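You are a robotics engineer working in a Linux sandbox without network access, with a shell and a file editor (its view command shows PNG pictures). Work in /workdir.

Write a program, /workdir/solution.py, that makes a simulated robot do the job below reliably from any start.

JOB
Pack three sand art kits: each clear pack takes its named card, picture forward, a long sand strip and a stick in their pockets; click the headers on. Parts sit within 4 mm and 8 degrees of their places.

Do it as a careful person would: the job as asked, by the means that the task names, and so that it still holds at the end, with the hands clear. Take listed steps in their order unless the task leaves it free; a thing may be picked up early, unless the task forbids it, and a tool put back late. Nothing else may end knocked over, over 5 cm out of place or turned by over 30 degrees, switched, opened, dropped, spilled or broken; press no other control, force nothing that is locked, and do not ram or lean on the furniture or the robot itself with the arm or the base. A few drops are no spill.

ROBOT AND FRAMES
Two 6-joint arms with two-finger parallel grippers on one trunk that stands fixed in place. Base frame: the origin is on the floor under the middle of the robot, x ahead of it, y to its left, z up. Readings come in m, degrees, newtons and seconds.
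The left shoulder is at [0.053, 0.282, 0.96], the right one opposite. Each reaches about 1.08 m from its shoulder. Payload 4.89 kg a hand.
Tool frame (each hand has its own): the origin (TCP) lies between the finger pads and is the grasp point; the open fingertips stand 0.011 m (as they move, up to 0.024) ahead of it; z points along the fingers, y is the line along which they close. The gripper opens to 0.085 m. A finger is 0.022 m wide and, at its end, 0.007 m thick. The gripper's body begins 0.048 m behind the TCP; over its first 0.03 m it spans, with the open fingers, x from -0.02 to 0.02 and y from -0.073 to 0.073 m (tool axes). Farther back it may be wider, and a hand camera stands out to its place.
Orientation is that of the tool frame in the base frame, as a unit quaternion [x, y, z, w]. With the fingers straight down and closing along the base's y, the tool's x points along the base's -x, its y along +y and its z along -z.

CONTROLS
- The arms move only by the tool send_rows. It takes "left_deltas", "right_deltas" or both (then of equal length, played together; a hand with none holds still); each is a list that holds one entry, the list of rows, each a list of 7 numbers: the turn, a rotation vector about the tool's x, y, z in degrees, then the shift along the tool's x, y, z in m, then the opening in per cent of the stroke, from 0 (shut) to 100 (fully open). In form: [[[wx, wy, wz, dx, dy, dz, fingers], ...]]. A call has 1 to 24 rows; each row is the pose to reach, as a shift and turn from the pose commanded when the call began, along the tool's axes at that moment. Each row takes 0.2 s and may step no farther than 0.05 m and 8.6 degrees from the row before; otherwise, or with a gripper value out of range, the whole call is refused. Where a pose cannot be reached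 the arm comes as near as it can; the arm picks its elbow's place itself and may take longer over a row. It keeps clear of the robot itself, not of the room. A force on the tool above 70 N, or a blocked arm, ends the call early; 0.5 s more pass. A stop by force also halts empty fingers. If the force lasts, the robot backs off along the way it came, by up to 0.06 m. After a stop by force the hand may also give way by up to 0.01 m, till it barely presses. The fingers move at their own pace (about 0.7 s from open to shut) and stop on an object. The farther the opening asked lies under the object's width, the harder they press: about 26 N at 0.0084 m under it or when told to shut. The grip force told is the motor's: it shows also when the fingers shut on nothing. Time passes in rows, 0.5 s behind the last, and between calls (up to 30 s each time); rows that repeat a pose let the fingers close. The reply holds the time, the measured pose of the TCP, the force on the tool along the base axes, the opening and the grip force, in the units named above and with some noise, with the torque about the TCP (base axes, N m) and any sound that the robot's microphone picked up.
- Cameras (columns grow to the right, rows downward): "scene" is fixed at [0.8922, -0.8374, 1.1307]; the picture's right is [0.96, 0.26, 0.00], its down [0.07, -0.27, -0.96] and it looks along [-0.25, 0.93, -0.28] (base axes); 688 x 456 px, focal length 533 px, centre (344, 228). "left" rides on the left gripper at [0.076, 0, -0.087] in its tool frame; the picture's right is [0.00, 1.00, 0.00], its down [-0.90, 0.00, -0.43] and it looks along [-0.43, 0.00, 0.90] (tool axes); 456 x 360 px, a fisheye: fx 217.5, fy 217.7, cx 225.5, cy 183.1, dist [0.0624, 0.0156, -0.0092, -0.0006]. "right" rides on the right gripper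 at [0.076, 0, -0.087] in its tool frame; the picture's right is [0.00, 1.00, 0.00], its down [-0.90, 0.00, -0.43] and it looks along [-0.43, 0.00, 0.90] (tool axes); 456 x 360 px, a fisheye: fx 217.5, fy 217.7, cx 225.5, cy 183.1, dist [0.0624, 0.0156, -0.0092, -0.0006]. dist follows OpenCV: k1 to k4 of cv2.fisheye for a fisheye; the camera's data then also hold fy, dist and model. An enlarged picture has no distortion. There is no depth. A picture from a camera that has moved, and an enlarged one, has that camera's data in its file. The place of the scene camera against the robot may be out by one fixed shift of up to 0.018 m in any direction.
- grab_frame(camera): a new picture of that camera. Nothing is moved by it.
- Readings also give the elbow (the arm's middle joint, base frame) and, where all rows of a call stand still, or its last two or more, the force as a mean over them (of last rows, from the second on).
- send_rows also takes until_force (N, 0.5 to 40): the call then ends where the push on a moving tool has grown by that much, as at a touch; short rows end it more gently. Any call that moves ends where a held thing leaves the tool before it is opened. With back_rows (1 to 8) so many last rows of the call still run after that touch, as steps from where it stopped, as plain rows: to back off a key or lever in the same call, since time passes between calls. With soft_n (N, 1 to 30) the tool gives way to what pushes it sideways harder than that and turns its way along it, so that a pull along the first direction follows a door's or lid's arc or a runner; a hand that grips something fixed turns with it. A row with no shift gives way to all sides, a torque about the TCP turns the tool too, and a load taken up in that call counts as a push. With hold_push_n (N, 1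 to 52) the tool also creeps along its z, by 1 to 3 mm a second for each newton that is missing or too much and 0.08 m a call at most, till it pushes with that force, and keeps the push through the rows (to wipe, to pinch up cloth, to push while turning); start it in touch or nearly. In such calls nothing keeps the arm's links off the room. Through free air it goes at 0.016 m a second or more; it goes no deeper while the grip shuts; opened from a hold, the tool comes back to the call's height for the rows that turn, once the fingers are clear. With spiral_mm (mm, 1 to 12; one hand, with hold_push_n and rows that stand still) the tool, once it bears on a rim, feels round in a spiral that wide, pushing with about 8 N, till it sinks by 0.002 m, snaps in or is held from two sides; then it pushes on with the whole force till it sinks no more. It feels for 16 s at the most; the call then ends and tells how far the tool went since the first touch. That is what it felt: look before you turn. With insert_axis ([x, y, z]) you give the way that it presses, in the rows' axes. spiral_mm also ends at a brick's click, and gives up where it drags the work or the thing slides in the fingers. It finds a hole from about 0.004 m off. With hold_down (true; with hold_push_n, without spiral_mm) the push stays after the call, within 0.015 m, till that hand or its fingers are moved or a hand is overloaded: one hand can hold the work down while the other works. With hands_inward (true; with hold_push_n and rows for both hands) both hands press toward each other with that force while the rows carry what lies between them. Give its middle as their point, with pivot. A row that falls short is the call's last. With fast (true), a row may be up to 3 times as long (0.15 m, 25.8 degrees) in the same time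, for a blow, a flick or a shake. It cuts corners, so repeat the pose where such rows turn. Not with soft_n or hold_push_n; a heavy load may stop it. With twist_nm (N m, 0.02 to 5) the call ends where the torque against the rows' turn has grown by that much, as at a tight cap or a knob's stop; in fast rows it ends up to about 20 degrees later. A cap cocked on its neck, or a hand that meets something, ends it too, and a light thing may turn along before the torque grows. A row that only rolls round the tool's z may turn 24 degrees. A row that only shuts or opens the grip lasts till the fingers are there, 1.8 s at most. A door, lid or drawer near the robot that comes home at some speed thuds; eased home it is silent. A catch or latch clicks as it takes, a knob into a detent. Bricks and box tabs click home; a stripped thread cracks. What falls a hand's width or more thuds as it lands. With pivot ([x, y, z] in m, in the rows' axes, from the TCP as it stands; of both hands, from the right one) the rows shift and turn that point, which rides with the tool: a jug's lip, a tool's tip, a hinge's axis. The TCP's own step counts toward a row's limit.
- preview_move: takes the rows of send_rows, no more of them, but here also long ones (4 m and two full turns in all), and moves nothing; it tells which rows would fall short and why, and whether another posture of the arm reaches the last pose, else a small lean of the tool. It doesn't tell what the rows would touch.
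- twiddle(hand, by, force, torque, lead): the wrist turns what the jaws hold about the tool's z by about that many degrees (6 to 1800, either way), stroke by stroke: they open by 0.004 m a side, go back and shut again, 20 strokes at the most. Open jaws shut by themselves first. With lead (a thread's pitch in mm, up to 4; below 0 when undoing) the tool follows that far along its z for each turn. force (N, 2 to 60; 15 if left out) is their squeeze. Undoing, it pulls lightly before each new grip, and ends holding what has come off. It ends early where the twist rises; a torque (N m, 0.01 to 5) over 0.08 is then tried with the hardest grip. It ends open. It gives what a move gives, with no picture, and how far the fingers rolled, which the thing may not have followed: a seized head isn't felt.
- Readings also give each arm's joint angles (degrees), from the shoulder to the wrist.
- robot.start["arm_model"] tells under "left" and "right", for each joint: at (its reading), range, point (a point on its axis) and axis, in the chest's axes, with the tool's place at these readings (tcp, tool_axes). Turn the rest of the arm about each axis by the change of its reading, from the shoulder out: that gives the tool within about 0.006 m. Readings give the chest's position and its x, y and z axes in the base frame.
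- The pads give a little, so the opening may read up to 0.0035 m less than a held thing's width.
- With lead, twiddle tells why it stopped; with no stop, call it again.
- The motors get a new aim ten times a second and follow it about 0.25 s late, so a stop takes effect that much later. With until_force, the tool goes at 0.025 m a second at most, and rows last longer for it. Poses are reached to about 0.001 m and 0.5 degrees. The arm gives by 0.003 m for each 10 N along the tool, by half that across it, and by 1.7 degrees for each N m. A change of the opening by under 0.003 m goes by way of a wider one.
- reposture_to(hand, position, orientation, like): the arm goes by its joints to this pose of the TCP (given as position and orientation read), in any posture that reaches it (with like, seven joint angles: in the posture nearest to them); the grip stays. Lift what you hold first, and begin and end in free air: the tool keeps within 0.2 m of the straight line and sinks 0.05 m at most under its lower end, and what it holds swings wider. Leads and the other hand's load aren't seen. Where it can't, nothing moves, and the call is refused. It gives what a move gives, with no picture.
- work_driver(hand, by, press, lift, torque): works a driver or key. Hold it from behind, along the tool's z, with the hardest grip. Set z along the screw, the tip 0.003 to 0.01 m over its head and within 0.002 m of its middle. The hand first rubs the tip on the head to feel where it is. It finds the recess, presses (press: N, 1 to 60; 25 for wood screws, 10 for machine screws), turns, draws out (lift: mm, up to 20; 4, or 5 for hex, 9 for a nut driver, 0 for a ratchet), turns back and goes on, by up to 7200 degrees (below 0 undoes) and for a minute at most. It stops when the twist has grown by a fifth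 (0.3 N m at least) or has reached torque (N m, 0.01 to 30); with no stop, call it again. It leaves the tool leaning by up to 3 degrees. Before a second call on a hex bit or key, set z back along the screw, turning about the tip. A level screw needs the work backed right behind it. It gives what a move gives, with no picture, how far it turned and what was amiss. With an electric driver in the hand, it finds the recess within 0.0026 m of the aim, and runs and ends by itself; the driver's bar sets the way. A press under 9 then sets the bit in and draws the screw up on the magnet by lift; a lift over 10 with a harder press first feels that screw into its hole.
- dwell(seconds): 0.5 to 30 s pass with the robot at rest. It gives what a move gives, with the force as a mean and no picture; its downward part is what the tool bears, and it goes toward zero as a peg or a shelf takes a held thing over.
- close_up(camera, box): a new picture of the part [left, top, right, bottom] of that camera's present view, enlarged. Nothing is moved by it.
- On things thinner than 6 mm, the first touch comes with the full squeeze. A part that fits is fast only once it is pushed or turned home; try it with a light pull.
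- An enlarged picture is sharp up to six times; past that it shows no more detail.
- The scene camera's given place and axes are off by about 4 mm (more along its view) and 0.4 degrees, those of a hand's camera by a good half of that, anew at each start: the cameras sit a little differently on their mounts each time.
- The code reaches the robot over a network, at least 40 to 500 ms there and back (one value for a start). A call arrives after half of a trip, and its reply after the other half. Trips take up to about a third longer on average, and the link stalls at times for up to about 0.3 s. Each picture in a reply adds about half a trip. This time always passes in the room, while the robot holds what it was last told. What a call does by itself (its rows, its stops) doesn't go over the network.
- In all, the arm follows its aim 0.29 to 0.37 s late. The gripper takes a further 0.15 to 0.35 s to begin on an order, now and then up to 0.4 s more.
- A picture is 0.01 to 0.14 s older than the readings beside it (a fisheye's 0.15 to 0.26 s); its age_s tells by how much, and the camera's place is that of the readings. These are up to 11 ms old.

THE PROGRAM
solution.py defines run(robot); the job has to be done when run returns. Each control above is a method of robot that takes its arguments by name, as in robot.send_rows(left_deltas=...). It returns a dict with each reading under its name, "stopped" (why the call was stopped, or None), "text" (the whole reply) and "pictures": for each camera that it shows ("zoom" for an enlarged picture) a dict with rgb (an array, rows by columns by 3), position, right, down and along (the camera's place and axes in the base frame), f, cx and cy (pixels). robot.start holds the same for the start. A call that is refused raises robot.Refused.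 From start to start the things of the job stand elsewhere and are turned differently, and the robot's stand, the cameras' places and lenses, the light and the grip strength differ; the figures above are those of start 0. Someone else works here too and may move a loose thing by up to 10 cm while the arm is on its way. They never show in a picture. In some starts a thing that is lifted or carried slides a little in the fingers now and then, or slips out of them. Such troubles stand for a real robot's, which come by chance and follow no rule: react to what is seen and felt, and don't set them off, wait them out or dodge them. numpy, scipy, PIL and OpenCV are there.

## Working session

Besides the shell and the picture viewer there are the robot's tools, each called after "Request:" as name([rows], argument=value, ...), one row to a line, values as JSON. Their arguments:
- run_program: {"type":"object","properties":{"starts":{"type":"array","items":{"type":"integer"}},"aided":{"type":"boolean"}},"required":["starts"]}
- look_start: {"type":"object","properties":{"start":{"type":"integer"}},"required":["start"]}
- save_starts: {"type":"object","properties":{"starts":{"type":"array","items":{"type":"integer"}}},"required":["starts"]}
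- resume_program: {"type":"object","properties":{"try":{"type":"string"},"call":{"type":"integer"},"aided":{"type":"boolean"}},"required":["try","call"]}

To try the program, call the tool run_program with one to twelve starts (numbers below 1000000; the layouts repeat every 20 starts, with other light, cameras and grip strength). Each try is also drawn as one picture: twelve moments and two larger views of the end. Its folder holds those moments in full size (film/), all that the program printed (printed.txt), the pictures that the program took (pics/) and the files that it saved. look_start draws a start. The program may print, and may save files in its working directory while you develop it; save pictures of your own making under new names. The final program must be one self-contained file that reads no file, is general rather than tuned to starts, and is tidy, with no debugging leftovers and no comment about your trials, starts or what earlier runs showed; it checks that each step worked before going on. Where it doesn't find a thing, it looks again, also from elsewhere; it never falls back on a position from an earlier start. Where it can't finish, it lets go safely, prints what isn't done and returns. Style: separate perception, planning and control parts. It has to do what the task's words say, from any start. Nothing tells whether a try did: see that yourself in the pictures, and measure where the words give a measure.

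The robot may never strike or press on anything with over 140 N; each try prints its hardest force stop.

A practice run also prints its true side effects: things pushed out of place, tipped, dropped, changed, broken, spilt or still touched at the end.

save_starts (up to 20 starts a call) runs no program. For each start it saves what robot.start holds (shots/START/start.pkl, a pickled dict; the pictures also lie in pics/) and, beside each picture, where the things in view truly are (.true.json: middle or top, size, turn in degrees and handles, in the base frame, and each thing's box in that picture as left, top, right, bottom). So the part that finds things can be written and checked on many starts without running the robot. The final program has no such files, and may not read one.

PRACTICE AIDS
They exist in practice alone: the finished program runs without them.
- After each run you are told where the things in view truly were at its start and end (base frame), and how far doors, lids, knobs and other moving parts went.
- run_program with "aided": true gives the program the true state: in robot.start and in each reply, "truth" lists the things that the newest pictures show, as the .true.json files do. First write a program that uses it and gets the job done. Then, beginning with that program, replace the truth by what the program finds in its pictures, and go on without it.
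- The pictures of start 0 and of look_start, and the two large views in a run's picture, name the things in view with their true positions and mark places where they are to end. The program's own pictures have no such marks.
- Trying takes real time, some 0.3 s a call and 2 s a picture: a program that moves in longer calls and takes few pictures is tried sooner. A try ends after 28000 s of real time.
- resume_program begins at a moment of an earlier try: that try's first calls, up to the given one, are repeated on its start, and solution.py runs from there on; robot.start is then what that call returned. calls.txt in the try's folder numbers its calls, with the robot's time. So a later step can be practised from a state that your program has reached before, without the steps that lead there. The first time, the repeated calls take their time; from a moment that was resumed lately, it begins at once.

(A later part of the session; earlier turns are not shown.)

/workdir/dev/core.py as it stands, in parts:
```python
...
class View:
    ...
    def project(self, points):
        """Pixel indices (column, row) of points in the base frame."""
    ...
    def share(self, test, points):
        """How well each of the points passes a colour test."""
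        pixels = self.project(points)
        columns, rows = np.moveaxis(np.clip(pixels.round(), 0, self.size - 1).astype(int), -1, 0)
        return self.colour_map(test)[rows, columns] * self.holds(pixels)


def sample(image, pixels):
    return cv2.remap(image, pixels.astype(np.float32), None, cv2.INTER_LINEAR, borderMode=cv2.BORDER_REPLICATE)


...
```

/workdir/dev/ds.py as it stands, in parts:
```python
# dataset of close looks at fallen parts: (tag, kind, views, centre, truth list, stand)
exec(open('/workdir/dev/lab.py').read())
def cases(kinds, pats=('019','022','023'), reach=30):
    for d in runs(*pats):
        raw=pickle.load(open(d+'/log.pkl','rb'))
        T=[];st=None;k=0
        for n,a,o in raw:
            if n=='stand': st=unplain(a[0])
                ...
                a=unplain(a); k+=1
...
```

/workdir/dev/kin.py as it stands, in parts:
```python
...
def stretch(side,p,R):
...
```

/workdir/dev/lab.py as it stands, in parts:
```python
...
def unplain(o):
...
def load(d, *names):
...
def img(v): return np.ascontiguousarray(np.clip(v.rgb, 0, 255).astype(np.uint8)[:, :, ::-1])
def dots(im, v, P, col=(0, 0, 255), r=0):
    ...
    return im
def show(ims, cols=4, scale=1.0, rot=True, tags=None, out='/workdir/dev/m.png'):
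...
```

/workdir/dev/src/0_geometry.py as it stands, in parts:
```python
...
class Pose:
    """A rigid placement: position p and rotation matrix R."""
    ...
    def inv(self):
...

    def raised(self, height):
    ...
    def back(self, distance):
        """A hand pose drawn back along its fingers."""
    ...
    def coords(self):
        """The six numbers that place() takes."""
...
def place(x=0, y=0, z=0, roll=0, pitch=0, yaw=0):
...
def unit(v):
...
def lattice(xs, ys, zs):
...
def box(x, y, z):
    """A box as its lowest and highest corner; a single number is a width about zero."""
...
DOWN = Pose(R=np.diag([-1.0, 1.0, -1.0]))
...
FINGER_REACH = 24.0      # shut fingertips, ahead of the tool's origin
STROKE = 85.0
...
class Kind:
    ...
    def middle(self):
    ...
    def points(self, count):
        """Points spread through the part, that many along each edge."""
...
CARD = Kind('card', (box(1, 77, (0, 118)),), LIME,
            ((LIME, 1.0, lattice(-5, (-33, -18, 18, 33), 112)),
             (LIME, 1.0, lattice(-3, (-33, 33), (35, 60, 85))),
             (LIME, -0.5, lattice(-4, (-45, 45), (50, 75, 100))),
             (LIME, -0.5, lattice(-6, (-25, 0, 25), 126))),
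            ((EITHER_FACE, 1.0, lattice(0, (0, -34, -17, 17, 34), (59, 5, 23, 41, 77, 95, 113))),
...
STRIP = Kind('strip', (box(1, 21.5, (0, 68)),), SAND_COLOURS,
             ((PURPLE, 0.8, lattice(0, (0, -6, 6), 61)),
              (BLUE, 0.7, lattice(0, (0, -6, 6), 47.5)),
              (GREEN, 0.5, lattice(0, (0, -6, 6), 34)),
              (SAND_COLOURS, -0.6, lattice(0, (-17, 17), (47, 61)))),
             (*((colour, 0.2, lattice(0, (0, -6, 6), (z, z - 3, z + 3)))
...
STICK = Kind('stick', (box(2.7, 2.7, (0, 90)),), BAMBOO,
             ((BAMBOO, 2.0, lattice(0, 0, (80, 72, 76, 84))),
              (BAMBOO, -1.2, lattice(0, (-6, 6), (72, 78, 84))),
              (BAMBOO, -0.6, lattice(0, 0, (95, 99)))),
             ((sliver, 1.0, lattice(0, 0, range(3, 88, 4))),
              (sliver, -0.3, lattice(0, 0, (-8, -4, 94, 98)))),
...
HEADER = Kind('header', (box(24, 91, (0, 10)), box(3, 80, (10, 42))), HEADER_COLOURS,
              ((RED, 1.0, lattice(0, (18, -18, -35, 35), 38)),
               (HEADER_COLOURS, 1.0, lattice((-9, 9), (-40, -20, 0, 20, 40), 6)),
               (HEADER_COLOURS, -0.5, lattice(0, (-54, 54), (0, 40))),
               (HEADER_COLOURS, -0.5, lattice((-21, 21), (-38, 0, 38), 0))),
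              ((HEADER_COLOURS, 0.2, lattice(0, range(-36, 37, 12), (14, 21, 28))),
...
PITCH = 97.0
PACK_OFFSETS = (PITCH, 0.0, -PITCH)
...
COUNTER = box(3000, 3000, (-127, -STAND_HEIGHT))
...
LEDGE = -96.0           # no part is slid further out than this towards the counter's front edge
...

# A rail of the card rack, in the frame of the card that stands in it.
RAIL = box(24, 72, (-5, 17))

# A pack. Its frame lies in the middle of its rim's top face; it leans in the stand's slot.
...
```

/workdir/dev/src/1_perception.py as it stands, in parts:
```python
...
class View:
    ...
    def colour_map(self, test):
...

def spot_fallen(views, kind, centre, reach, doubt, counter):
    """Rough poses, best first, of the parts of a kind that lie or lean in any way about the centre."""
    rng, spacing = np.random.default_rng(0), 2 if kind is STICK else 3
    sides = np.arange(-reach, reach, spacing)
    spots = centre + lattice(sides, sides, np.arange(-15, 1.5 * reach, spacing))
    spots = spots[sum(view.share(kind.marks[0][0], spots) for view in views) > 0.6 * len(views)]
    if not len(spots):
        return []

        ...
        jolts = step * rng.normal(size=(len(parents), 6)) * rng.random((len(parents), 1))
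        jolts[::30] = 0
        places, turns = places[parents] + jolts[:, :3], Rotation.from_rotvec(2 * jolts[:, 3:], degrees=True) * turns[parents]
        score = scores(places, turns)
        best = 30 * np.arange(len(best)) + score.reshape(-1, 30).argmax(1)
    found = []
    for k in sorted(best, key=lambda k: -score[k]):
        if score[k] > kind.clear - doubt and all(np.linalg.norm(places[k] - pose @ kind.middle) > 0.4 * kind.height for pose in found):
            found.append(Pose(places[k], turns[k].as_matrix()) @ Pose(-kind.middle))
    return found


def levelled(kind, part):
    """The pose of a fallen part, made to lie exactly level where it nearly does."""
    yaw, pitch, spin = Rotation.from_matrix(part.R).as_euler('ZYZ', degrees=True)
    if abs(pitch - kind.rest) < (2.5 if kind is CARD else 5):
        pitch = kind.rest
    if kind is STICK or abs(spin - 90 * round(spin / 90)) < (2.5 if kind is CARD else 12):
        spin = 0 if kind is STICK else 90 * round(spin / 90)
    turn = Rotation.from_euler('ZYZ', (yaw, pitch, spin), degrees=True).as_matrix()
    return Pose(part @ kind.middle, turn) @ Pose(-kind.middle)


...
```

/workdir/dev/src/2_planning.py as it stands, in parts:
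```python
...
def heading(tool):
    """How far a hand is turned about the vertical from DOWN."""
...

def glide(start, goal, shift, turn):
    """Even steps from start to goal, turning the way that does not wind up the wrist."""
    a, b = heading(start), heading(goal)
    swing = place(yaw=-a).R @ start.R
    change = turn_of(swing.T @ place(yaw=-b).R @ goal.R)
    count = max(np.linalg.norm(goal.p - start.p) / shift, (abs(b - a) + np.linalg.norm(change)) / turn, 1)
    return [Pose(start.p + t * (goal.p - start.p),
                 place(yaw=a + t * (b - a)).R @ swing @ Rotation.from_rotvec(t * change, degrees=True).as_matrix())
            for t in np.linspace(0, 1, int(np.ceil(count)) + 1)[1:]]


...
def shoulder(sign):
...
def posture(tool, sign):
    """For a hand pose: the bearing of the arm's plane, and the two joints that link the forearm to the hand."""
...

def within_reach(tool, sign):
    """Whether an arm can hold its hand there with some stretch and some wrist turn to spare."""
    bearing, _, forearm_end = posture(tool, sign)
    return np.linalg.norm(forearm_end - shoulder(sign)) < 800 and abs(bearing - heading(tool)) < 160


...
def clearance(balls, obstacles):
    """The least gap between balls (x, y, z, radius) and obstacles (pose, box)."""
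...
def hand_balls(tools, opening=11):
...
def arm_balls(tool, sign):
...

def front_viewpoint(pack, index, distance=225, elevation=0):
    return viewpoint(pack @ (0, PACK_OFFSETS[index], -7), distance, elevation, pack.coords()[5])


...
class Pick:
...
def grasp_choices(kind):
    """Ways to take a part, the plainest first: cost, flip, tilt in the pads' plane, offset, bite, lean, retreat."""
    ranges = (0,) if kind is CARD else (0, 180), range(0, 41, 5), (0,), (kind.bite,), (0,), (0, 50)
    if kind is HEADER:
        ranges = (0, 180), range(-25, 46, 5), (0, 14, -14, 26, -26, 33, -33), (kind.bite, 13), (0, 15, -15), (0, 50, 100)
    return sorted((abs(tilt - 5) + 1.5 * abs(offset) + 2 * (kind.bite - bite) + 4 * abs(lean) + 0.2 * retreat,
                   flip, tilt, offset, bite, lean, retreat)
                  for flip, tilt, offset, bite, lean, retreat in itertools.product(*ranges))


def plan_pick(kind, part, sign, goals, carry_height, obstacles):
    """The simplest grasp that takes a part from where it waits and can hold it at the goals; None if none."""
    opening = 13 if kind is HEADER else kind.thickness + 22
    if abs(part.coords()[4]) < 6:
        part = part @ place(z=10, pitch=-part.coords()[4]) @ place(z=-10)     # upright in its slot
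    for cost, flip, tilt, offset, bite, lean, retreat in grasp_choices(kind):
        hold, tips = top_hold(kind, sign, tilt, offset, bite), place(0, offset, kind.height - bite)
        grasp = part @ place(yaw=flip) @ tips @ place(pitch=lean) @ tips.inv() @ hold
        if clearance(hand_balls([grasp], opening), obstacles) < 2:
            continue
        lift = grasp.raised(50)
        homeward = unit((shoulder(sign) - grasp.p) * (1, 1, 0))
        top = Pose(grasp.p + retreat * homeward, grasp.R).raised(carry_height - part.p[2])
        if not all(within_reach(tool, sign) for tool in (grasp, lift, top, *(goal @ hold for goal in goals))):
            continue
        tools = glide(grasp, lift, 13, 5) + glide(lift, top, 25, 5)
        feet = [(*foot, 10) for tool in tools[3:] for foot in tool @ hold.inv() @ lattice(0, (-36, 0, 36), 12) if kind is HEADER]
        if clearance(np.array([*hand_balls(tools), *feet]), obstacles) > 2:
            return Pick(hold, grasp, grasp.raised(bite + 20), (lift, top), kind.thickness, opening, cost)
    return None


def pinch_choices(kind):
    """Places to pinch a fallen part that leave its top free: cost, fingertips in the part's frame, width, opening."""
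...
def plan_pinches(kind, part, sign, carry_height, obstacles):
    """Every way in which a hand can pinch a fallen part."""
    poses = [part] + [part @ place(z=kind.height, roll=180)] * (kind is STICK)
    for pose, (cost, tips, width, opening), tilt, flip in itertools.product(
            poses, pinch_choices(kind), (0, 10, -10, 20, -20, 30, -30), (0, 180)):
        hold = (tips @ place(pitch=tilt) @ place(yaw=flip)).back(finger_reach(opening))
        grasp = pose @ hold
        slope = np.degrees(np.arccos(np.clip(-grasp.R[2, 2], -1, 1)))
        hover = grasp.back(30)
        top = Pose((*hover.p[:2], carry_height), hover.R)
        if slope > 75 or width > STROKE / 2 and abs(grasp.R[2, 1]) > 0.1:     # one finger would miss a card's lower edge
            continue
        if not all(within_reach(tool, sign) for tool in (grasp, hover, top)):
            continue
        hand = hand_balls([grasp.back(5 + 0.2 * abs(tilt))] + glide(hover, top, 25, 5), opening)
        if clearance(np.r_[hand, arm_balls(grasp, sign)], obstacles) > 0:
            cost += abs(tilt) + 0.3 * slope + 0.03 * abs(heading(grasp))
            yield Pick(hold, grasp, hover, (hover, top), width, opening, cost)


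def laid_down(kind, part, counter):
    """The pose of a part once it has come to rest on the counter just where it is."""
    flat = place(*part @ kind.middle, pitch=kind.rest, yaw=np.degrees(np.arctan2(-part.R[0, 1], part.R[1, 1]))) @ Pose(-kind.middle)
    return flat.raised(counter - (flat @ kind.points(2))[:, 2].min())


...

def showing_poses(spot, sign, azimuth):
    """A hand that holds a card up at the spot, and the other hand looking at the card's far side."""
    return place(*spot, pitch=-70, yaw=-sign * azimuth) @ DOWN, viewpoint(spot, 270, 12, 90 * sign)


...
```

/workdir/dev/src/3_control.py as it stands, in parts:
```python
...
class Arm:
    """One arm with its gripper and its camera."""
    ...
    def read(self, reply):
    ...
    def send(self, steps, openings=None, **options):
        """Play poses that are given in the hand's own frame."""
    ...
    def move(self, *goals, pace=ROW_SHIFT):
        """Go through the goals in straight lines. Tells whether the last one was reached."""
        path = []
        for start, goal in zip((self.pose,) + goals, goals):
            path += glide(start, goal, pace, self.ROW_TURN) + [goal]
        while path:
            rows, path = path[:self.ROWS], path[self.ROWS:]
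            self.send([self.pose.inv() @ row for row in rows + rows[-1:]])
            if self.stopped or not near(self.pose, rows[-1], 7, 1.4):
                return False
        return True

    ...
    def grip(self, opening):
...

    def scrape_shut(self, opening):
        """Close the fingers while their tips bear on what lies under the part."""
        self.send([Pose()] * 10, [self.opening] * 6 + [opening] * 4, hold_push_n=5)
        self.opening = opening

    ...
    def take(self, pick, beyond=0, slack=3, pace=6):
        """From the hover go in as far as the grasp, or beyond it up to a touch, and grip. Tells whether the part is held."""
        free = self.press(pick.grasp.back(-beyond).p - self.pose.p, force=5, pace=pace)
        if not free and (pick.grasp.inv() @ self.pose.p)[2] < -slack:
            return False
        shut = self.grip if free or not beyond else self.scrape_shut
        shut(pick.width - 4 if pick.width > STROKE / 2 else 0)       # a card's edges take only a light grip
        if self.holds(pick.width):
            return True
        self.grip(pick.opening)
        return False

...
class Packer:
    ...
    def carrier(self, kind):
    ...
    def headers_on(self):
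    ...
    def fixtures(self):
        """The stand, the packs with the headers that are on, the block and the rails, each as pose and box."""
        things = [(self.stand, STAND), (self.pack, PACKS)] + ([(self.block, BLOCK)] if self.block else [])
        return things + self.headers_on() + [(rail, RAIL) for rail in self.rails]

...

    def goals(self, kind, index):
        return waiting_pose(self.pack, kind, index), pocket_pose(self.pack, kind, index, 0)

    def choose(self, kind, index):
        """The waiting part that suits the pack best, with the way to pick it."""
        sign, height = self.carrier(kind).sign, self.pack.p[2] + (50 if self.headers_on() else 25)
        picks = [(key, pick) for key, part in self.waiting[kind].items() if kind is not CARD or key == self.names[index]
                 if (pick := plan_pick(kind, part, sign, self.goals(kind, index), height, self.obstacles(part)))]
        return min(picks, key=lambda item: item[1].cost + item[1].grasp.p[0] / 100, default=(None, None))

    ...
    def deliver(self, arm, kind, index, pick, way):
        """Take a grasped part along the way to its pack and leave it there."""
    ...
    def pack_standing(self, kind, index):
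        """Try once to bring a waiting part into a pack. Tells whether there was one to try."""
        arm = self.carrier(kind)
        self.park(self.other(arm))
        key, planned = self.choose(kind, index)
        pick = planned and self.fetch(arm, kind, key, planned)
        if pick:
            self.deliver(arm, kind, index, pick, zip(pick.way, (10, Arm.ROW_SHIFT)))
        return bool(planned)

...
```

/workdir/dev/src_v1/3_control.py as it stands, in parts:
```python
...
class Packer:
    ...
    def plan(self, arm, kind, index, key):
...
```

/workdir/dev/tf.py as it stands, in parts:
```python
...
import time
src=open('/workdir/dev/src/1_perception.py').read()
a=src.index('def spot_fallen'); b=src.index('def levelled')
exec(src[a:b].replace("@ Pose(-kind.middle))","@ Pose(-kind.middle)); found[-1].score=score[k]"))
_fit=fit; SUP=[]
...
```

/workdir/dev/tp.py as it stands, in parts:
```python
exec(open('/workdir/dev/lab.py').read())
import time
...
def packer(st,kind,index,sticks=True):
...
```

```bash
cd /workdir/dev; cp -r src src_v2; python3 - <<'E'
import re
def sub(f,a,b):
    s=open(f).read(); assert s.count(a)==1,(f,a,s.count(a)); open(f,'w').write(s.replace(a,b))
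G,P,C='src/0_geometry.py','src/2_planning.py','src/3_control.py'
sub(G,'''# A rail of the card rack, in the frame of the card that stands in it.
RAIL = box(24, 72, (-5, 17))
''','''# The card rack: a rail in the frame of the card that stands in it, the board in that of the middle card.
RAIL = box(24, 72, (-5, 17))
BOARD = box(160, 240, (-5, 0))
''')
sub(P,'''def glide(start, goal, shift, turn):
    """Even steps from start to goal, turning the way that does not wind up the wrist."""''','''def glide(start, goal, shift, turn, bow=np.zeros(3)):
    """Even steps from start to goal, turning the way that does not wind up the wrist; bow bends the line."""''')
sub(P,'''    count = max(np.linalg.norm(goal.p - start.p) / shift, (abs(b - a) + np.linalg.norm(change)) / turn, 1)
    return [Pose(start.p + t * (goal.p - start.p),
''','''    length = np.linalg.norm(goal.p - start.p) + np.pi * np.linalg.norm(bow)
    count = max(length / shift, (abs(b - a) + np.linalg.norm(change)) / turn, 1)
    return [Pose(start.p + t * (goal.p - start.p) + np.sin(np.pi * t) * bow,
''')
sub(P,'''def within_reach(tool, sign):
    """Whether an arm can hold its hand there with some stretch and some wrist turn to spare."""
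    bearing, _, forearm_end = posture(tool, sign)
    return np.linalg.norm(forearm_end - shoulder(sign)) < 800 and abs(bearing - heading(tool)) < 160
''','''def stretch(tool, sign):
    return np.linalg.norm(posture(tool, sign)[2] - shoulder(sign))


def within_reach(tool, sign):
    """Whether an arm can hold its hand there with some stretch and some wrist turn to spare."""
    return stretch(tool, sign) < 800 and abs(posture(tool, sign)[0] - heading(tool)) < 160


def homeward(tool, sign):
    return unit((shoulder(sign) - tool.p) * (1, 1, 0))


def route(start, goal, sign, shift, turn):
    """A glide that bends towards the shoulder where a turn on the way would overstretch the arm."""
    limit = max(805, stretch(start, sign), stretch(goal, sign)) + 4
    ways = [glide(start, goal, shift, turn, bow * homeward(goal, sign)) for bow in (0, 40, 80, 130)]
    return next((way for way in ways if all(stretch(tool, sign) < limit for tool in way)), ways[0])
''')
sub(P,'''        homeward = unit((shoulder(sign) - grasp.p) * (1, 1, 0))
        top = Pose(grasp.p + retreat * homeward, grasp.R)''','''        top = Pose(grasp.p + retreat * homeward(grasp, sign), grasp.R)''')
sub(P,'''def front_viewpoint(''','''def way_behind(pack, kind, index, hold, sign, height):
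    """Hand poses that carry a part behind the row of packs, clear of their mouths and of the counter's edge."""
    ends = sign * 1.8 * PITCH, PACK_OFFSETS[index] + kind.pocket[1]
    ways = ([pack @ place(95, y, height, pitch=-lean) @ hold for y in ends] for lean in range(0, 31, 5))
    return next((way for way in ways if all(within_reach(tool, sign) for tool in way)), [])


def front_viewpoint(''')
sub(P,'''    for pose, (cost, tips, width, opening), tilt, flip in itertools.product(
            poses, pinch_choices(kind), (0, 10, -10, 20, -20, 30, -30), (0, 180)):''','''    best_tilt = 20 if kind is STICK else 0      # the fingertips' corners reach lower round a stick than their flat ends
    for pose, (cost, tips, width, opening), tilt, flip in itertools.product(
            poses, pinch_choices(kind), range(-50, 51, 10) if kind is CARD else range(-30, 31, 10), (0, 180)):''')
sub(P,'''cost += abs(tilt) + 0.3''','''cost += abs(abs(tilt) - best_tilt) + 0.3''')
s=open(P).read(); a=s.index('def laid_down'); b=s.index('def showing_poses')
s=s[:a]+'''def ground(points, obstacles):
    """The height of the highest thing under any of the points."""
    def under(pose, corners):
        local = (pose.inv() @ points)[:, :2]
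        return np.any(np.all((local > corners[0, :2] - 1) & (local < corners[1, :2] + 1), axis=1))
    return max((pose @ corners[1])[2] for pose, corners in obstacles if under(pose, corners))


def laid_down(kind, part, floors):
    """The pose of a part once it has come to rest just where it is."""
    flat = place(*part @ kind.middle, pitch=kind.rest, yaw=np.degrees(np.arctan2(-part.R[0, 1], part.R[1, 1]))) @ Pose(-kind.middle)
    return flat.raised(ground(flat @ kind.middle[None], floors) - (flat @ kind.points(2))[:, 2].min())


def touching_down(tool, obstacles):
    """A shut hand, lowered until its fingertips rest on what is under them."""
    tips = tool @ lattice((-11, 0, 11), (-7, 7), FINGER_REACH)
    return tool.raised(ground(tips, obstacles) - tips[:, 2].min())


def pushing_starts(kind, part, azimuth, obstacles):
    """Poses of a shut hand that stands just behind a part, to push it along a heading."""
    for aside, lean, turn in itertools.product((0, 8, -8), (0, 7, 14, 22, 30), (0, 180, 90, -90)):
        lane = place(*part @ kind.middle, yaw=azimuth) @ place(y=aside)
        body = lane.inv() @ part @ kind.points(15 if kind is CARD else 9)
        body = body[np.abs(body[:, 1]) < (12 if turn % 180 else 9.5)]
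        if len(body):
            leading_edge = lane @ place(x=body[:, 0].min() - 4, pitch=lean)
            tool = touching_down(leading_edge @ place(x=-7 if turn % 180 else -11, yaw=turn) @ DOWN, obstacles)
            rear = body[body[:, 0] < body[:, 0].min() + 6]
            if (tool @ (0, 0, FINGER_REACH))[2] < (lane @ rear)[:, 2].max() + 4:
                yield tool


def plan_slide(kind, part, sign, stand, carry_height, obstacles):
    """How a hand best pushes a hemmed-in part to where it can be pinched: merit, touch and shift; None if no way."""
    body = kind.points(7)
    floors = [(pose, corners) for pose, corners in obstacles if corners is COUNTER or corners is BOARD]
    things = [(pose, corners) for pose, corners in obstacles if corners is not COUNTER and corners is not BOARD]
    cores = [(pose, corners + [[3], [-3]]) for pose, corners in things if np.ptp(corners, axis=0).min() > 6]

    def gap(pose, others):
        return clearance(np.c_[pose @ body, np.zeros(len(body))], others)

    def is_free(tool):
        return within_reach(tool, sign) and clearance(np.r_[hand_balls([tool.raised(3)], 0), arm_balls(tool, sign)], things) > 1

    def merit(pose):
        pinches = itertools.islice(plan_pinches(kind, pose, sign, carry_height, obstacles), 16)
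        return len(list(pinches)) + 0.1 * min(gap(pose, things), 60)

    plans = []
    for azimuth in stand.coords()[5] + np.arange(0, 360, 30):
        step = place(yaw=azimuth) @ (5, 0, 0)
        start = tool = next((tool for tool in pushing_starts(kind, part, azimuth, obstacles)
                             if is_free(tool) and all(is_free(tool.back(30).raised(h)) for h in range(0, 201, 40))), None)
        for count in range(1, 25 if start else 0):
            moved, before, tool = Pose(count * step) @ part, tool, touching_down(Pose(step) @ tool, obstacles)
            outward = (stand.inv() @ moved @ kind.middle)[0] < min(LEDGE + 0.25 * kind.height * (kind is CARD),
                                                                  (stand.inv() @ part @ kind.middle)[0])
            if outward or gap(moved, cores) == 0 or tool.p[2] > before.p[2] + 1 or not is_free(tool):
                break
            goal = laid_down(kind, moved, floors)
            if count % 3 == 0 and gap(goal, things) > 3:
                plans.append((merit(goal) - 0.15 * count, start, (count + 1) * step))
    if not plans:
        return None
    worth, tool, shift = max(plans, key=lambda plan: plan[0])
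    hover = tool.back(30)
    return worth, Pick(Pose(), tool, hover, (hover, Pose((*hover.p[:2], carry_height), hover.R)), 0, 0), shift


'''+s[b:]
open(P,'w').write(s)
sub(C,'''path += glide(start, goal, pace, self.ROW_TURN) + [goal]''','''path += route(start, goal, self.sign, pace, self.ROW_TURN) + [goal]''')
sub(C,'''    def scrape_shut(self, opening):
        """Close the fingers while their tips bear on what lies under the part."""
        self.send([Pose()] * 10, [self.opening] * 6 + [opening] * 4, hold_push_n=5)''','''    def scrape_shut(self, opening, push):
        """Close the fingers while their tips bear on what lies under the part."""
        self.send([Pose()] * 10, [self.opening] * 6 + [opening] * 4, hold_push_n=push)''')
sub(C,'''        shut = self.grip if free or not beyond else self.scrape_shut
        shut(pick.width - 4 if pick.width > STROKE / 2 else 0)       # a card's edges take only a light grip
''','''        opening = pick.width - 4 if pick.width > STROKE / 2 else 0      # a card's edges take only a light grip
        if free or not beyond:
            self.grip(opening)
        else:
            self.scrape_shut(opening, push=12 if pick.width < 4 else 5)
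''')
sub(C,'''        return things + self.headers_on() + [(rail, RAIL) for rail in self.rails]''','''        if len(self.rails) == 3:
            things.append((place(*np.mean([rail.coords() for rail in self.rails], axis=0)), BOARD))
        return things + self.headers_on() + [(rail, RAIL) for rail in self.rails]''')
sub(C,'''        sign, height = self.carrier(kind).sign, self.pack.p[2] + (50 if self.headers_on() else 25)''','''        sign, height = self.carrier(kind).sign, self.pack.p[2] + self.headroom()''')
sub(C,'''    def goals(self, kind, index):''','''    def headroom(self):
        """How high over the rims a part is carried."""
        return 50 if self.headers_on() else 25

    def goals(self, kind, index):''')
sub(C,'''            self.deliver(arm, kind, index, pick, zip(pick.way, (10, Arm.ROW_SHIFT)))''','''            way = (*pick.way, *way_behind(self.pack, kind, index, pick.hold, arm.sign, self.headroom()))
            self.deliver(arm, kind, index, pick, zip(way, (10, *[Arm.ROW_SHIFT] * 3)))''')
E
cat > /tmp/a.py <<'E'
exec(open('/workdir/dev/tp.py').read().split("if __name__")[0])
for x in (659,759,859):
  for y in (-85,115):
    st=place(x,y,787); out=[]
    for kind,src in ((CARD,[(3,305,-22),(59,227,-22),(-53,383,-22)]),(STRIP,[(-54,-210,-23),(6,-210,-23),(66,-210,-23)]),(STICK,[(-54,-254,-23),(6,-254,-23),(66,-254,-23)]),(HEADER,[(0,-400,-27)]*3)):
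        for i in range(3):
            pk=packer(st,kind,i); pk.done=set(); part=st@place(*src[i]); pk.waiting[kind]={pk.names[i]:part}
            key,pick=pk.choose(kind,i)
            w=way_behind(pk.pack,kind,i,pick.hold,pk.carrier(kind).sign,25)
            out.append(f"{kind.name[:3]}{i} c{pick.cost:.0f} l{-(pk.pack.inv()@w[0]@pick.hold.inv()).coords()[4]:.0f}" if w else kind.name+' NONE')
    print(x,y,' | '.join(out))
E
python3 /tmp/a.py; grep -o "rack[^}]*}" ../shots/0/pics/000_scene.true.json | head -3; python3 -c "
import json
for t in json.load(open('/workdir/shots/0/pics/000_scene.true.json'))['things']: print(t['name'],t['centre'],t.get('size'))"
```

```text
659 -85 car0 c0 l-0 | car1 c0 l-0 | car2 c0 l10 | str0 c0 l-0 | str1 c0 l-0 | str2 c0 l-0 | sti0 c0 l-0 | sti1 c0 l-0 | sti2 c0 l-0 | hea0 c0 l-0 | hea1 c0 l-0 | hea2 c0 l-0
659 115 car0 c0 l-0 | car1 c0 l-0 | car2 c0 l-0 | str0 c0 l15 | str1 c0 l-0 | str2 c0 l-0 | sti0 c0 l10 | sti1 c0 l-0 | sti2 c0 l-0 | hea0 c0 l10 | hea1 c0 l-0 | hea2 c0 l-0
759 -85 car0 c0 l5 | car1 c0 l15 | car2 c15 l15 | str0 c0 l5 | str1 c0 l-0 | str2 c0 l-0 | sti0 c0 l5 | sti1 c0 l-0 | sti2 c0 l-0 | hea0 c0 l5 | hea1 c0 l-0 | hea2 c0 l-0
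759 115 car0 c0 l-0 | car1 c0 l-0 | car2 c0 l5 | str0 c20 l20 | str1 c0 l20 | str2 c0 l10 | sti0 c10 l20 | sti1 c0 l15 | sti2 c0 l5 | hea0 c15 l20 | hea1 c0 l15 | hea2 c0 l5
fish card [0.759, 0.42, 0.824] [0.077, 0.001, 0.118]
car card [0.815, 0.342, 0.824] [0.077, 0.001, 0.118]
deer card [0.703, 0.498, 0.824] [0.077, 0.001, 0.118]
long sand strip [0.702, -0.095, 0.798] [0.023, 0.006, 0.068]
long bamboo stick [0.704, -0.139, 0.809] [0.003, 0.003, 0.09]
long sand strip [0.762, -0.095, 0.798] [0.023, 0.006, 0.068]
long bamboo stick [0.764, -0.139, 0.809] [0.003, 0.003, 0.09]
long sand strip [0.822, -0.095, 0.798] [0.023, 0.006, 0.068]
long bamboo stick [0.824, -0.139, 0.809] [0.003, 0.003, 0.09]
red header [0.881, -0.175, 0.781] [0.091, 0.024, 0.042]
red header [0.893, -0.309, 0.781] [0.091, 0.024, 0.042]
red header [0.756, -0.225, 0.781] [0.091, 0.024, 0.042]
clear triple pack [0.756, 0.115, 0.829] [0.28, 0.018, 0.126]Traceback (most recent call last):
  File "/tmp/a.py", line 9, in <module>
    w=way_behind(pk.pack,kind,i,pick.hold,pk.carrier(kind).sign,25)
                                ^^^^^^^^^
AttributeError: 'NoneType' object has no attribute 'hold'
```

```bash
cd /workdir; python3 -c "
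import json
for i in range(20):
  for t in json.load(open(f'/workdir/shots/{i}/pics/000_scene.true.json'))['things']:
    if 'pack' in t['name']: print(i,t['centre'][:2],end='; ')"; cd dev; sed -i 's/for x in (659,759,859):/for x,y in ((809,-85),(809,115),(859,15),(859,65),(859,-35)):/; s/  for y in (-85,115):/  if 1:/; s/            w=way_behind/            w=pick and way_behind/' /tmp/a.py; echo; python3 /tmp/a.py
```

```text
0 [0.756, 0.115]; 1 [0.706, 0.115]; 2 [0.706, 0.015]; 3 [0.656, -0.035]; 6 [0.706, 0.115]; 7 [0.806, 0.065]; 8 [0.756, 0.015]; 9 [0.656, -0.035]; 10 [0.706, 0.065]; 11 [0.706, 0.015]; 12 [0.756, -0.035]; 13 [0.756, -0.085]; 14 [0.756, 0.015]; 17 [0.706, 0.115]; 18 [0.806, 0.065]; 19 [0.706, 0.065]; 
809 -85 car0 c0 l15 | car1 c10 l15 | car2 c30 l20 | str0 c0 l15 | str1 c0 l10 | str2 c0 l-0 | sti0 c0 l10 | sti1 c0 l5 | sti2 c0 l-0 | hea0 c0 l15 | hea1 c0 l5 | hea2 c0 l-0
809 115 car0 c0 l5 | car1 c0 l5 | car2 c0 l15 | str0 c35 l25 | str1 c15 l20 | str2 c5 l15 | sti0 c25 l20 | sti1 c5 l20 | sti2 c0 l15 | hea0 c25 l30 | hea1 c10 l20 | hea2 c0 l15
859 15 car0 c0 l15 | car1 c20 l15 | car2 c30 l20 | str0 c30 l25 | str1 c10 l20 | str2 c10 l15 | sti0 c20 l20 | sti1 c5 l20 | sti2 c10 l15 | hea0 c25 l25 | hea1 c5 l20 | hea2 c0 l15
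859 65 car0 c0 l10 | car1 c15 l15 | car2 c20 l15 | strip NONE | str1 c20 l20 | str2 c20 l15 | sti0 c30 l25 | sti1 c15 l20 | sti2 c15 l15 | hea0 c35 l30 | hea1 c15 l25 | hea2 c0 l20
859 -35 car0 c5 l15 | car1 c30 l15 | car2 c35 l20 | str0 c20 l20 | str1 c0 l20 | str2 c10 l15 | sti0 c15 l20 | sti1 c0 l15 | sti2 c10 l10 | hea0 c15 l20 | hea1 c0 l20 | hea2 c0 l10
```

```bash
cd /workdir/dev; sed -i 's/(0, 180), range(0, 41, 5), (0,), (kind.bite,)/(0, 180), range(0, 51, 5), (0,), (kind.bite,)/' src/2_planning.py; cat > /tmp/a.py <<'E'
exec(open('/workdir/dev/lab.py').read())
src=open('/workdir/dev/src/1_perception.py').read()
a=src.index('def spot_fallen'); b=src.index('def levelled')
exec(src[a:b].replace("@ Pose(-kind.middle))","@ Pose(-kind.middle)); found[-1].score=score[k]"))
ims=[];tags=[]
for d,at in (('259',(-67,202,-21)),('247',(-48,-91,-26)),('241',(-21,51,11))):
    raw=pickle.load(open(f'/workdir/runs/024_start{d}/log.pkl','rb'))
    st=[unplain(a[0]) for n,a,o in raw if n=='stand'][0]
    c=[(a,o) for n,a,o in raw if n=='spot_fallen' and np.abs((st.inv()@a[2]-at)[:2]).max()<a[3]]
    for a,o in c[-2:]:
        a=unplain(a); views,kind,centre,reach=a[:4]
        f=spot_fallen(views,kind,centre,reach,0.4,st.p[2]-27)
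        print(d,reach,(st.inv()@centre).round(),[(round(r.score,2),(st.inv()@r@kind.middle).round().tolist()) for r in f[:3]])
    for v in views:
        im=img(v); dots(im,v,st@np.array(at,float),(255,0,0),2); ims.append(im); tags.append(d)
    ims+= [ (np.dstack([views[0].colour_map(kind.marks[0][0])]*3)*255).astype(np.uint8)]; tags.append('map')
show(ims,cols=4,scale=0.9,tags=tags)
E
python3 /tmp/a.py
```

```text
259 85 [-60. 150. -27.] [(np.float64(0.49), [-104.0, 179.0, 71.0]), (np.float64(0.47), [-139.0, 222.0, 67.0]), (np.float64(0.47), [-65.0, 200.0, -19.0])]
259 85 [-60. 150. -27.] [(np.float64(0.51), [-135.0, 227.0, 67.0]), (np.float64(0.47), [-107.0, 185.0, 87.0]), (np.float64(0.47), [-67.0, 198.0, -14.0])]
247 30 [-32. -99.  10.] [(np.float64(0.74), [-28.0, -98.0, -2.0]), (np.float64(0.57), [-34.0, -113.0, 36.0])]
247 30 [-47. -92. -24.] [(np.float64(0.79), [-48.0, -89.0, -25.0]), (np.float64(0.72), [-29.0, -109.0, -1.0])]
241 85 [-60.   0. -27.] [(np.float64(0.69), [-22.0, 49.0, 14.0])]
241 30 [-22.  49.  14.] [(np.float64(0.46), [-23.0, 51.0, 15.0])]
```

View /workdir/dev/m.png

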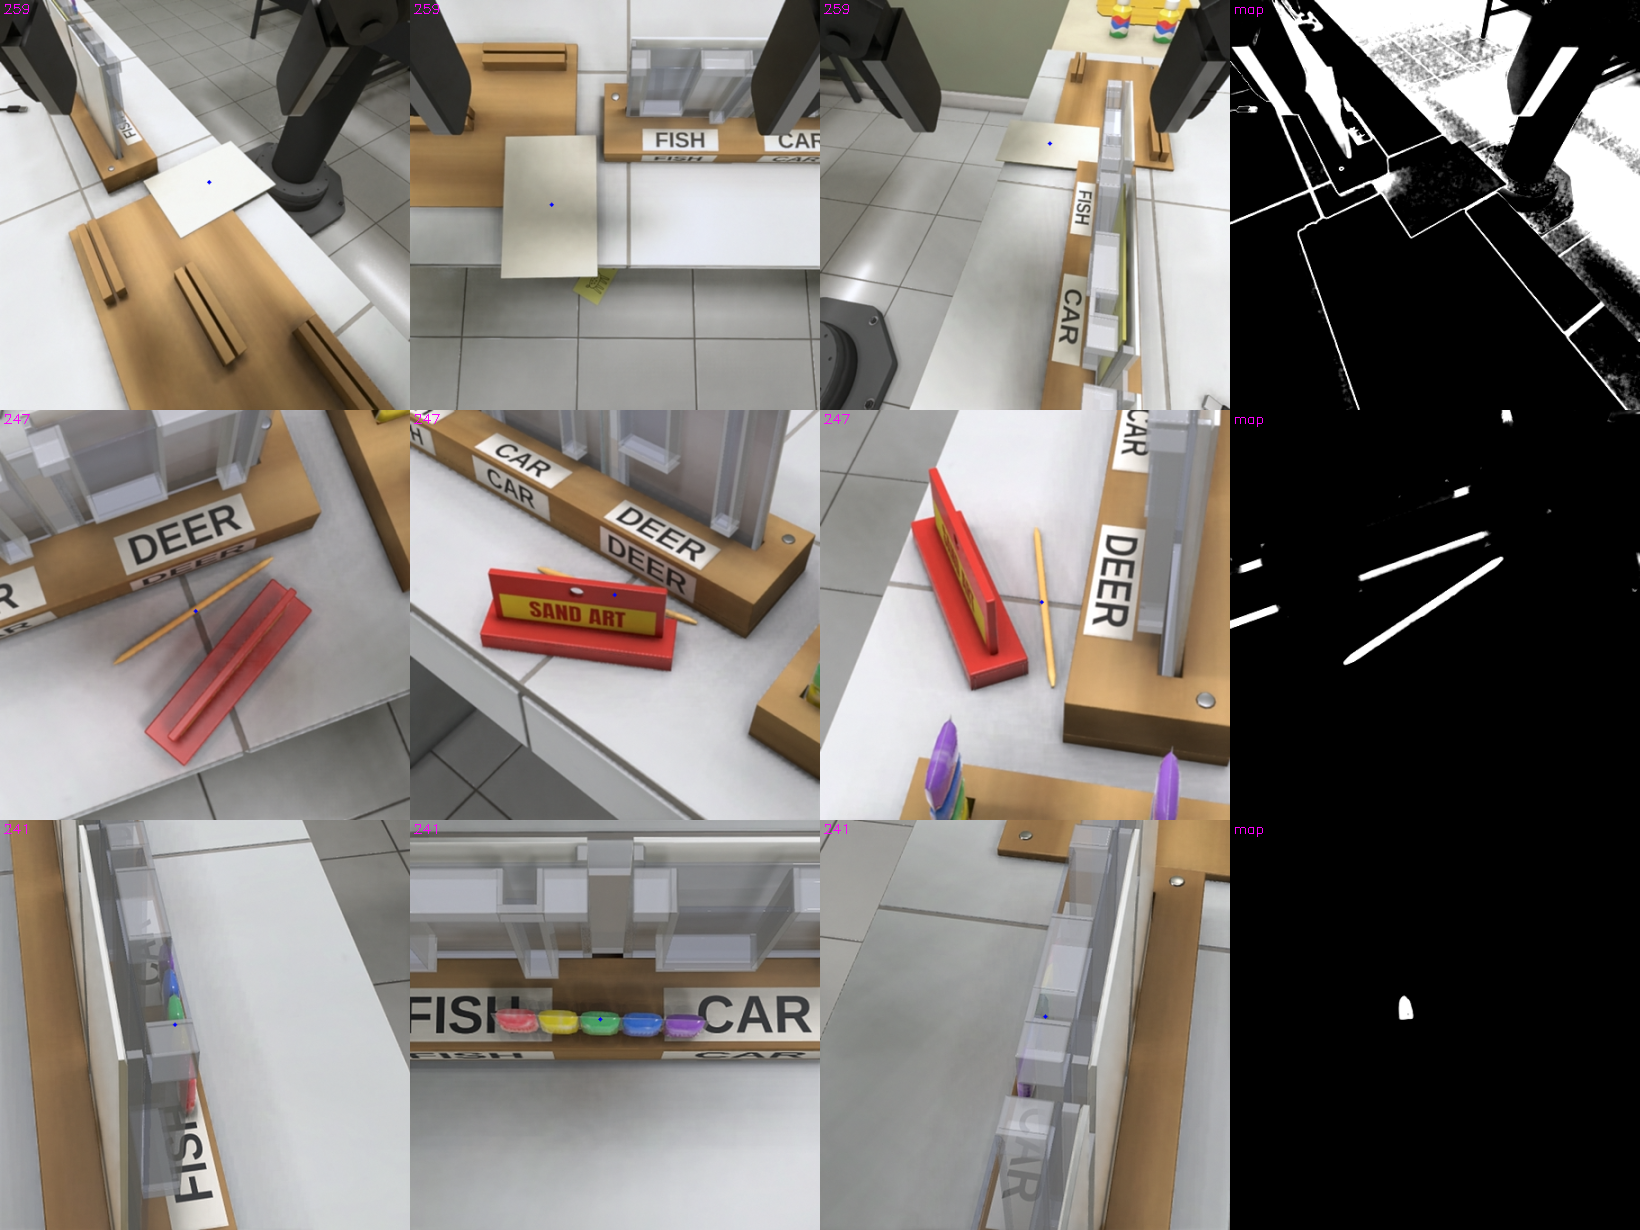

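```bash
cd /workdir/dev; cat > /tmp/a.py <<'E'
exec(open('/workdir/dev/lab.py').read())
d='259'; at=(-67,202,-21)
raw=pickle.load(open(f'/workdir/runs/024_start{d}/log.pkl','rb'))
st=[unplain(a[0]) for n,a,o in raw if n=='stand'][0]
c=[(a,o) for n,a,o in raw if n=='spot_fallen' and np.abs((st.inv()@a[2]-at)[:2]).max()<a[3]]
views=unplain(c[-1][0])[0]
card=st@place(*at,pitch=90,yaw=1)@Pose(-CARD.middle)
for v in views:
    hsv=cv2.cvtColor(cv2.GaussianBlur(v.rgb/255,(0,0),0.6),cv2.COLOR_RGB2HSV)
    s=sample(hsv,v.project(card@CARD.marks[0][2])[None])[0]; w=s[:,1]*np.cos(np.radians(s[:,0]-47))
    H,S,V=cv2.split(hsv); W=S*np.cos(np.radians(H-47)); m=(S<0.2)&(V>0.4)
    s2=sample(hsv,v.project(st@lattice((-100,-60),(60,90,120),-27))[None])[0]
    print('card',np.percentile(w,(10,50,90)).round(3),np.percentile(s[:,2],(10,50,90)),'white',np.percentile(W[m],(25,50)).round(3),np.percentile(V[m],(50,75,90)),'counter',np.median(s2[:,2]),[round(v.share(t,card@p).mean(),2) for t,_,p in CARD.marks], v.picture['rgb'].max((0,1)), v.rgb.max((0,1)))
E
python3 /tmp/a.py; python3 tf.py card 019 022 023 024 | cut -c1-150
```

```text
card [0.01 0.01 0.02] [0.96 0.97 0.97] white [-0.01  0.01] [0.81 0.93 0.95] counter 0.9463464 [np.float32(0.1), np.float32(0.18), np.float32(0.3)] [255 250 239] [250.53 250.   258.31]
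card [0.08 0.1  0.12] [0.64 0.74 0.84] white [-0.01  0.02] [0.64 0.83 0.9 ] counter 0.9351897 [np.float32(1.0), np.float32(0.22), np.float32(0.54)] [244 238 228] [239.72 238.   246.42]
card [0.02 0.09 0.12] [0.68 0.89 0.98] white [0.01 0.03] [0.69 0.86 0.92] counter 0.73351383 [np.float32(0.74), np.float32(0.12), np.float32(0.0)] [255 255 255] [250.53 255.   275.61]
100.1 3 90  | 0.86 0.96 [0, -1, -1] 90
100.2 3 34  | 0.87 0.91 [0, 0, 1] 34
100.3 3 90  | 0.91 1.00 [0, 0, 0] 90
101.1 3 90  | 0.97 1.00 [0, 0, -2] 90
101.2 3 90  | 0.83 1.00 [0, 1, -2] 90
103.1 3 90  | 0.97 0.82 [0, 0, 2] 90
103.2 3 92  | 0.69 0.36 [-1, -1, 27] 79 | 0.53 0.30 [-12, 32, -10] 85
107.1 3 90  | 0.86 0.97 [-1, 0, -1] 90
107.2 3 90  | 0.84 0.95 [-1, 1, 0] 90
113.1 3 90  | 1.00 0.96 [0, 0, 2] 90
116.1 3 79  | 0.90 0.93 [0, 0, 1] 101
116.2 3 79  | 0.80 0.75 [0, 0, 0] 101
116.3 3 106  | 0.85 0.76 [0, 0, 3] 73
200.1 3 --  | 1.00 1.00 [23, 360, -9] 79
203.1 3 --  | 1.00 0.96 [-53, 305, -15] 101
203.2 3 --  | 1.00 0.92 [-53, 304, -16] 101
203.3 3 --  | 1.00 1.00 [-53, 305, -15] 79
228.1 3 101  | 0.77 0.78 [0, 1, 0] 80
228.2 3 90  | 1.00 0.99 [0, 0, -1] 90
228.3 3 90  | 1.00 0.87 [1, 1, -1] 90
228.4 3 90  | 1.00 0.81 [5, 0, -2] 90
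230.1 3 90  | 0.96 0.77 [0, 1, -1] 90
234.1 3 90  | 0.78 0.61 [1, 0, 2] 90
234.2 3 90  | 0.94 0.68 [1, 0, 2] 90
234.3 3 90  | 0.94 0.69 [1, -2, 2] 90
234.4 3 90  | 1.00 0.73 [-1, -4, 2] 90 | 0.56 0.28 [-11, 24, 41] 89
248.1 3 90  | 0.95 0.89 [0, 0, 1] 90
248.2 3 90  | 0.97 0.77 [0, 1, 1] 90
248.3 3 90  | 0.96 0.91 [0, 2, 1] 90
248.4 3 90  | 0.88 0.95 [-1, 2, 1] 90
248.5 3 90  | 0.98 0.92 [-1, 2, 0] 90
250.1 3 101  | 0.84 0.80 [0, -1, 2] 101
250.2 3 101  | 0.85 0.53 [-5, -2, -4] 90
254.1 3 90  | 0.85 0.76 [0, 1, 0] 90
259.1 3 3  | 0.80 0.64 [-1, 0, 14] 3
```

```bash
cd /workdir/dev; diff -rq src src_v2; grep -n "def way_behind\|def route\|def pushing_starts\|range(0, 51, 5)" src/*.py; grep -n "def cream" -A6 src/0_geometry.py; ls ../runs | tail -2
```

```text
Files src/0_geometry.py and src_v2/0_geometry.py differ
Files src/2_planning.py and src_v2/2_planning.py differ
Files src/3_control.py and src_v2/3_control.py differ
src/2_planning.py:70:def route(start, goal, sign, shift, turn):
src/2_planning.py:149:def way_behind(pack, kind, index, hold, sign, height):
src/2_planning.py:196:    ranges = (0,) if kind is CARD else (0, 180), range(0, 51, 5), (0,), (kind.bite,), (0,), (0, 50)
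src/2_planning.py:277:def pushing_starts(kind, part, azimuth, obstacles):
116:def cream(hue, saturation, value):
117-    """The back of a card: a shade warmer than the white around it."""
118-    warmth = saturation * np.cos(np.radians(hue - 47))
119-    white = np.percentile(np.append(warmth[(saturation < 0.2) & (value > 0.4)], 0), 25)
120-    return ramp(warmth - white, 0.025, 0.05) * ramp(saturation, 0.3, 0.2) * ramp(value, 0.2, 0.3)
121-
122-
024_start258
024_start259
```

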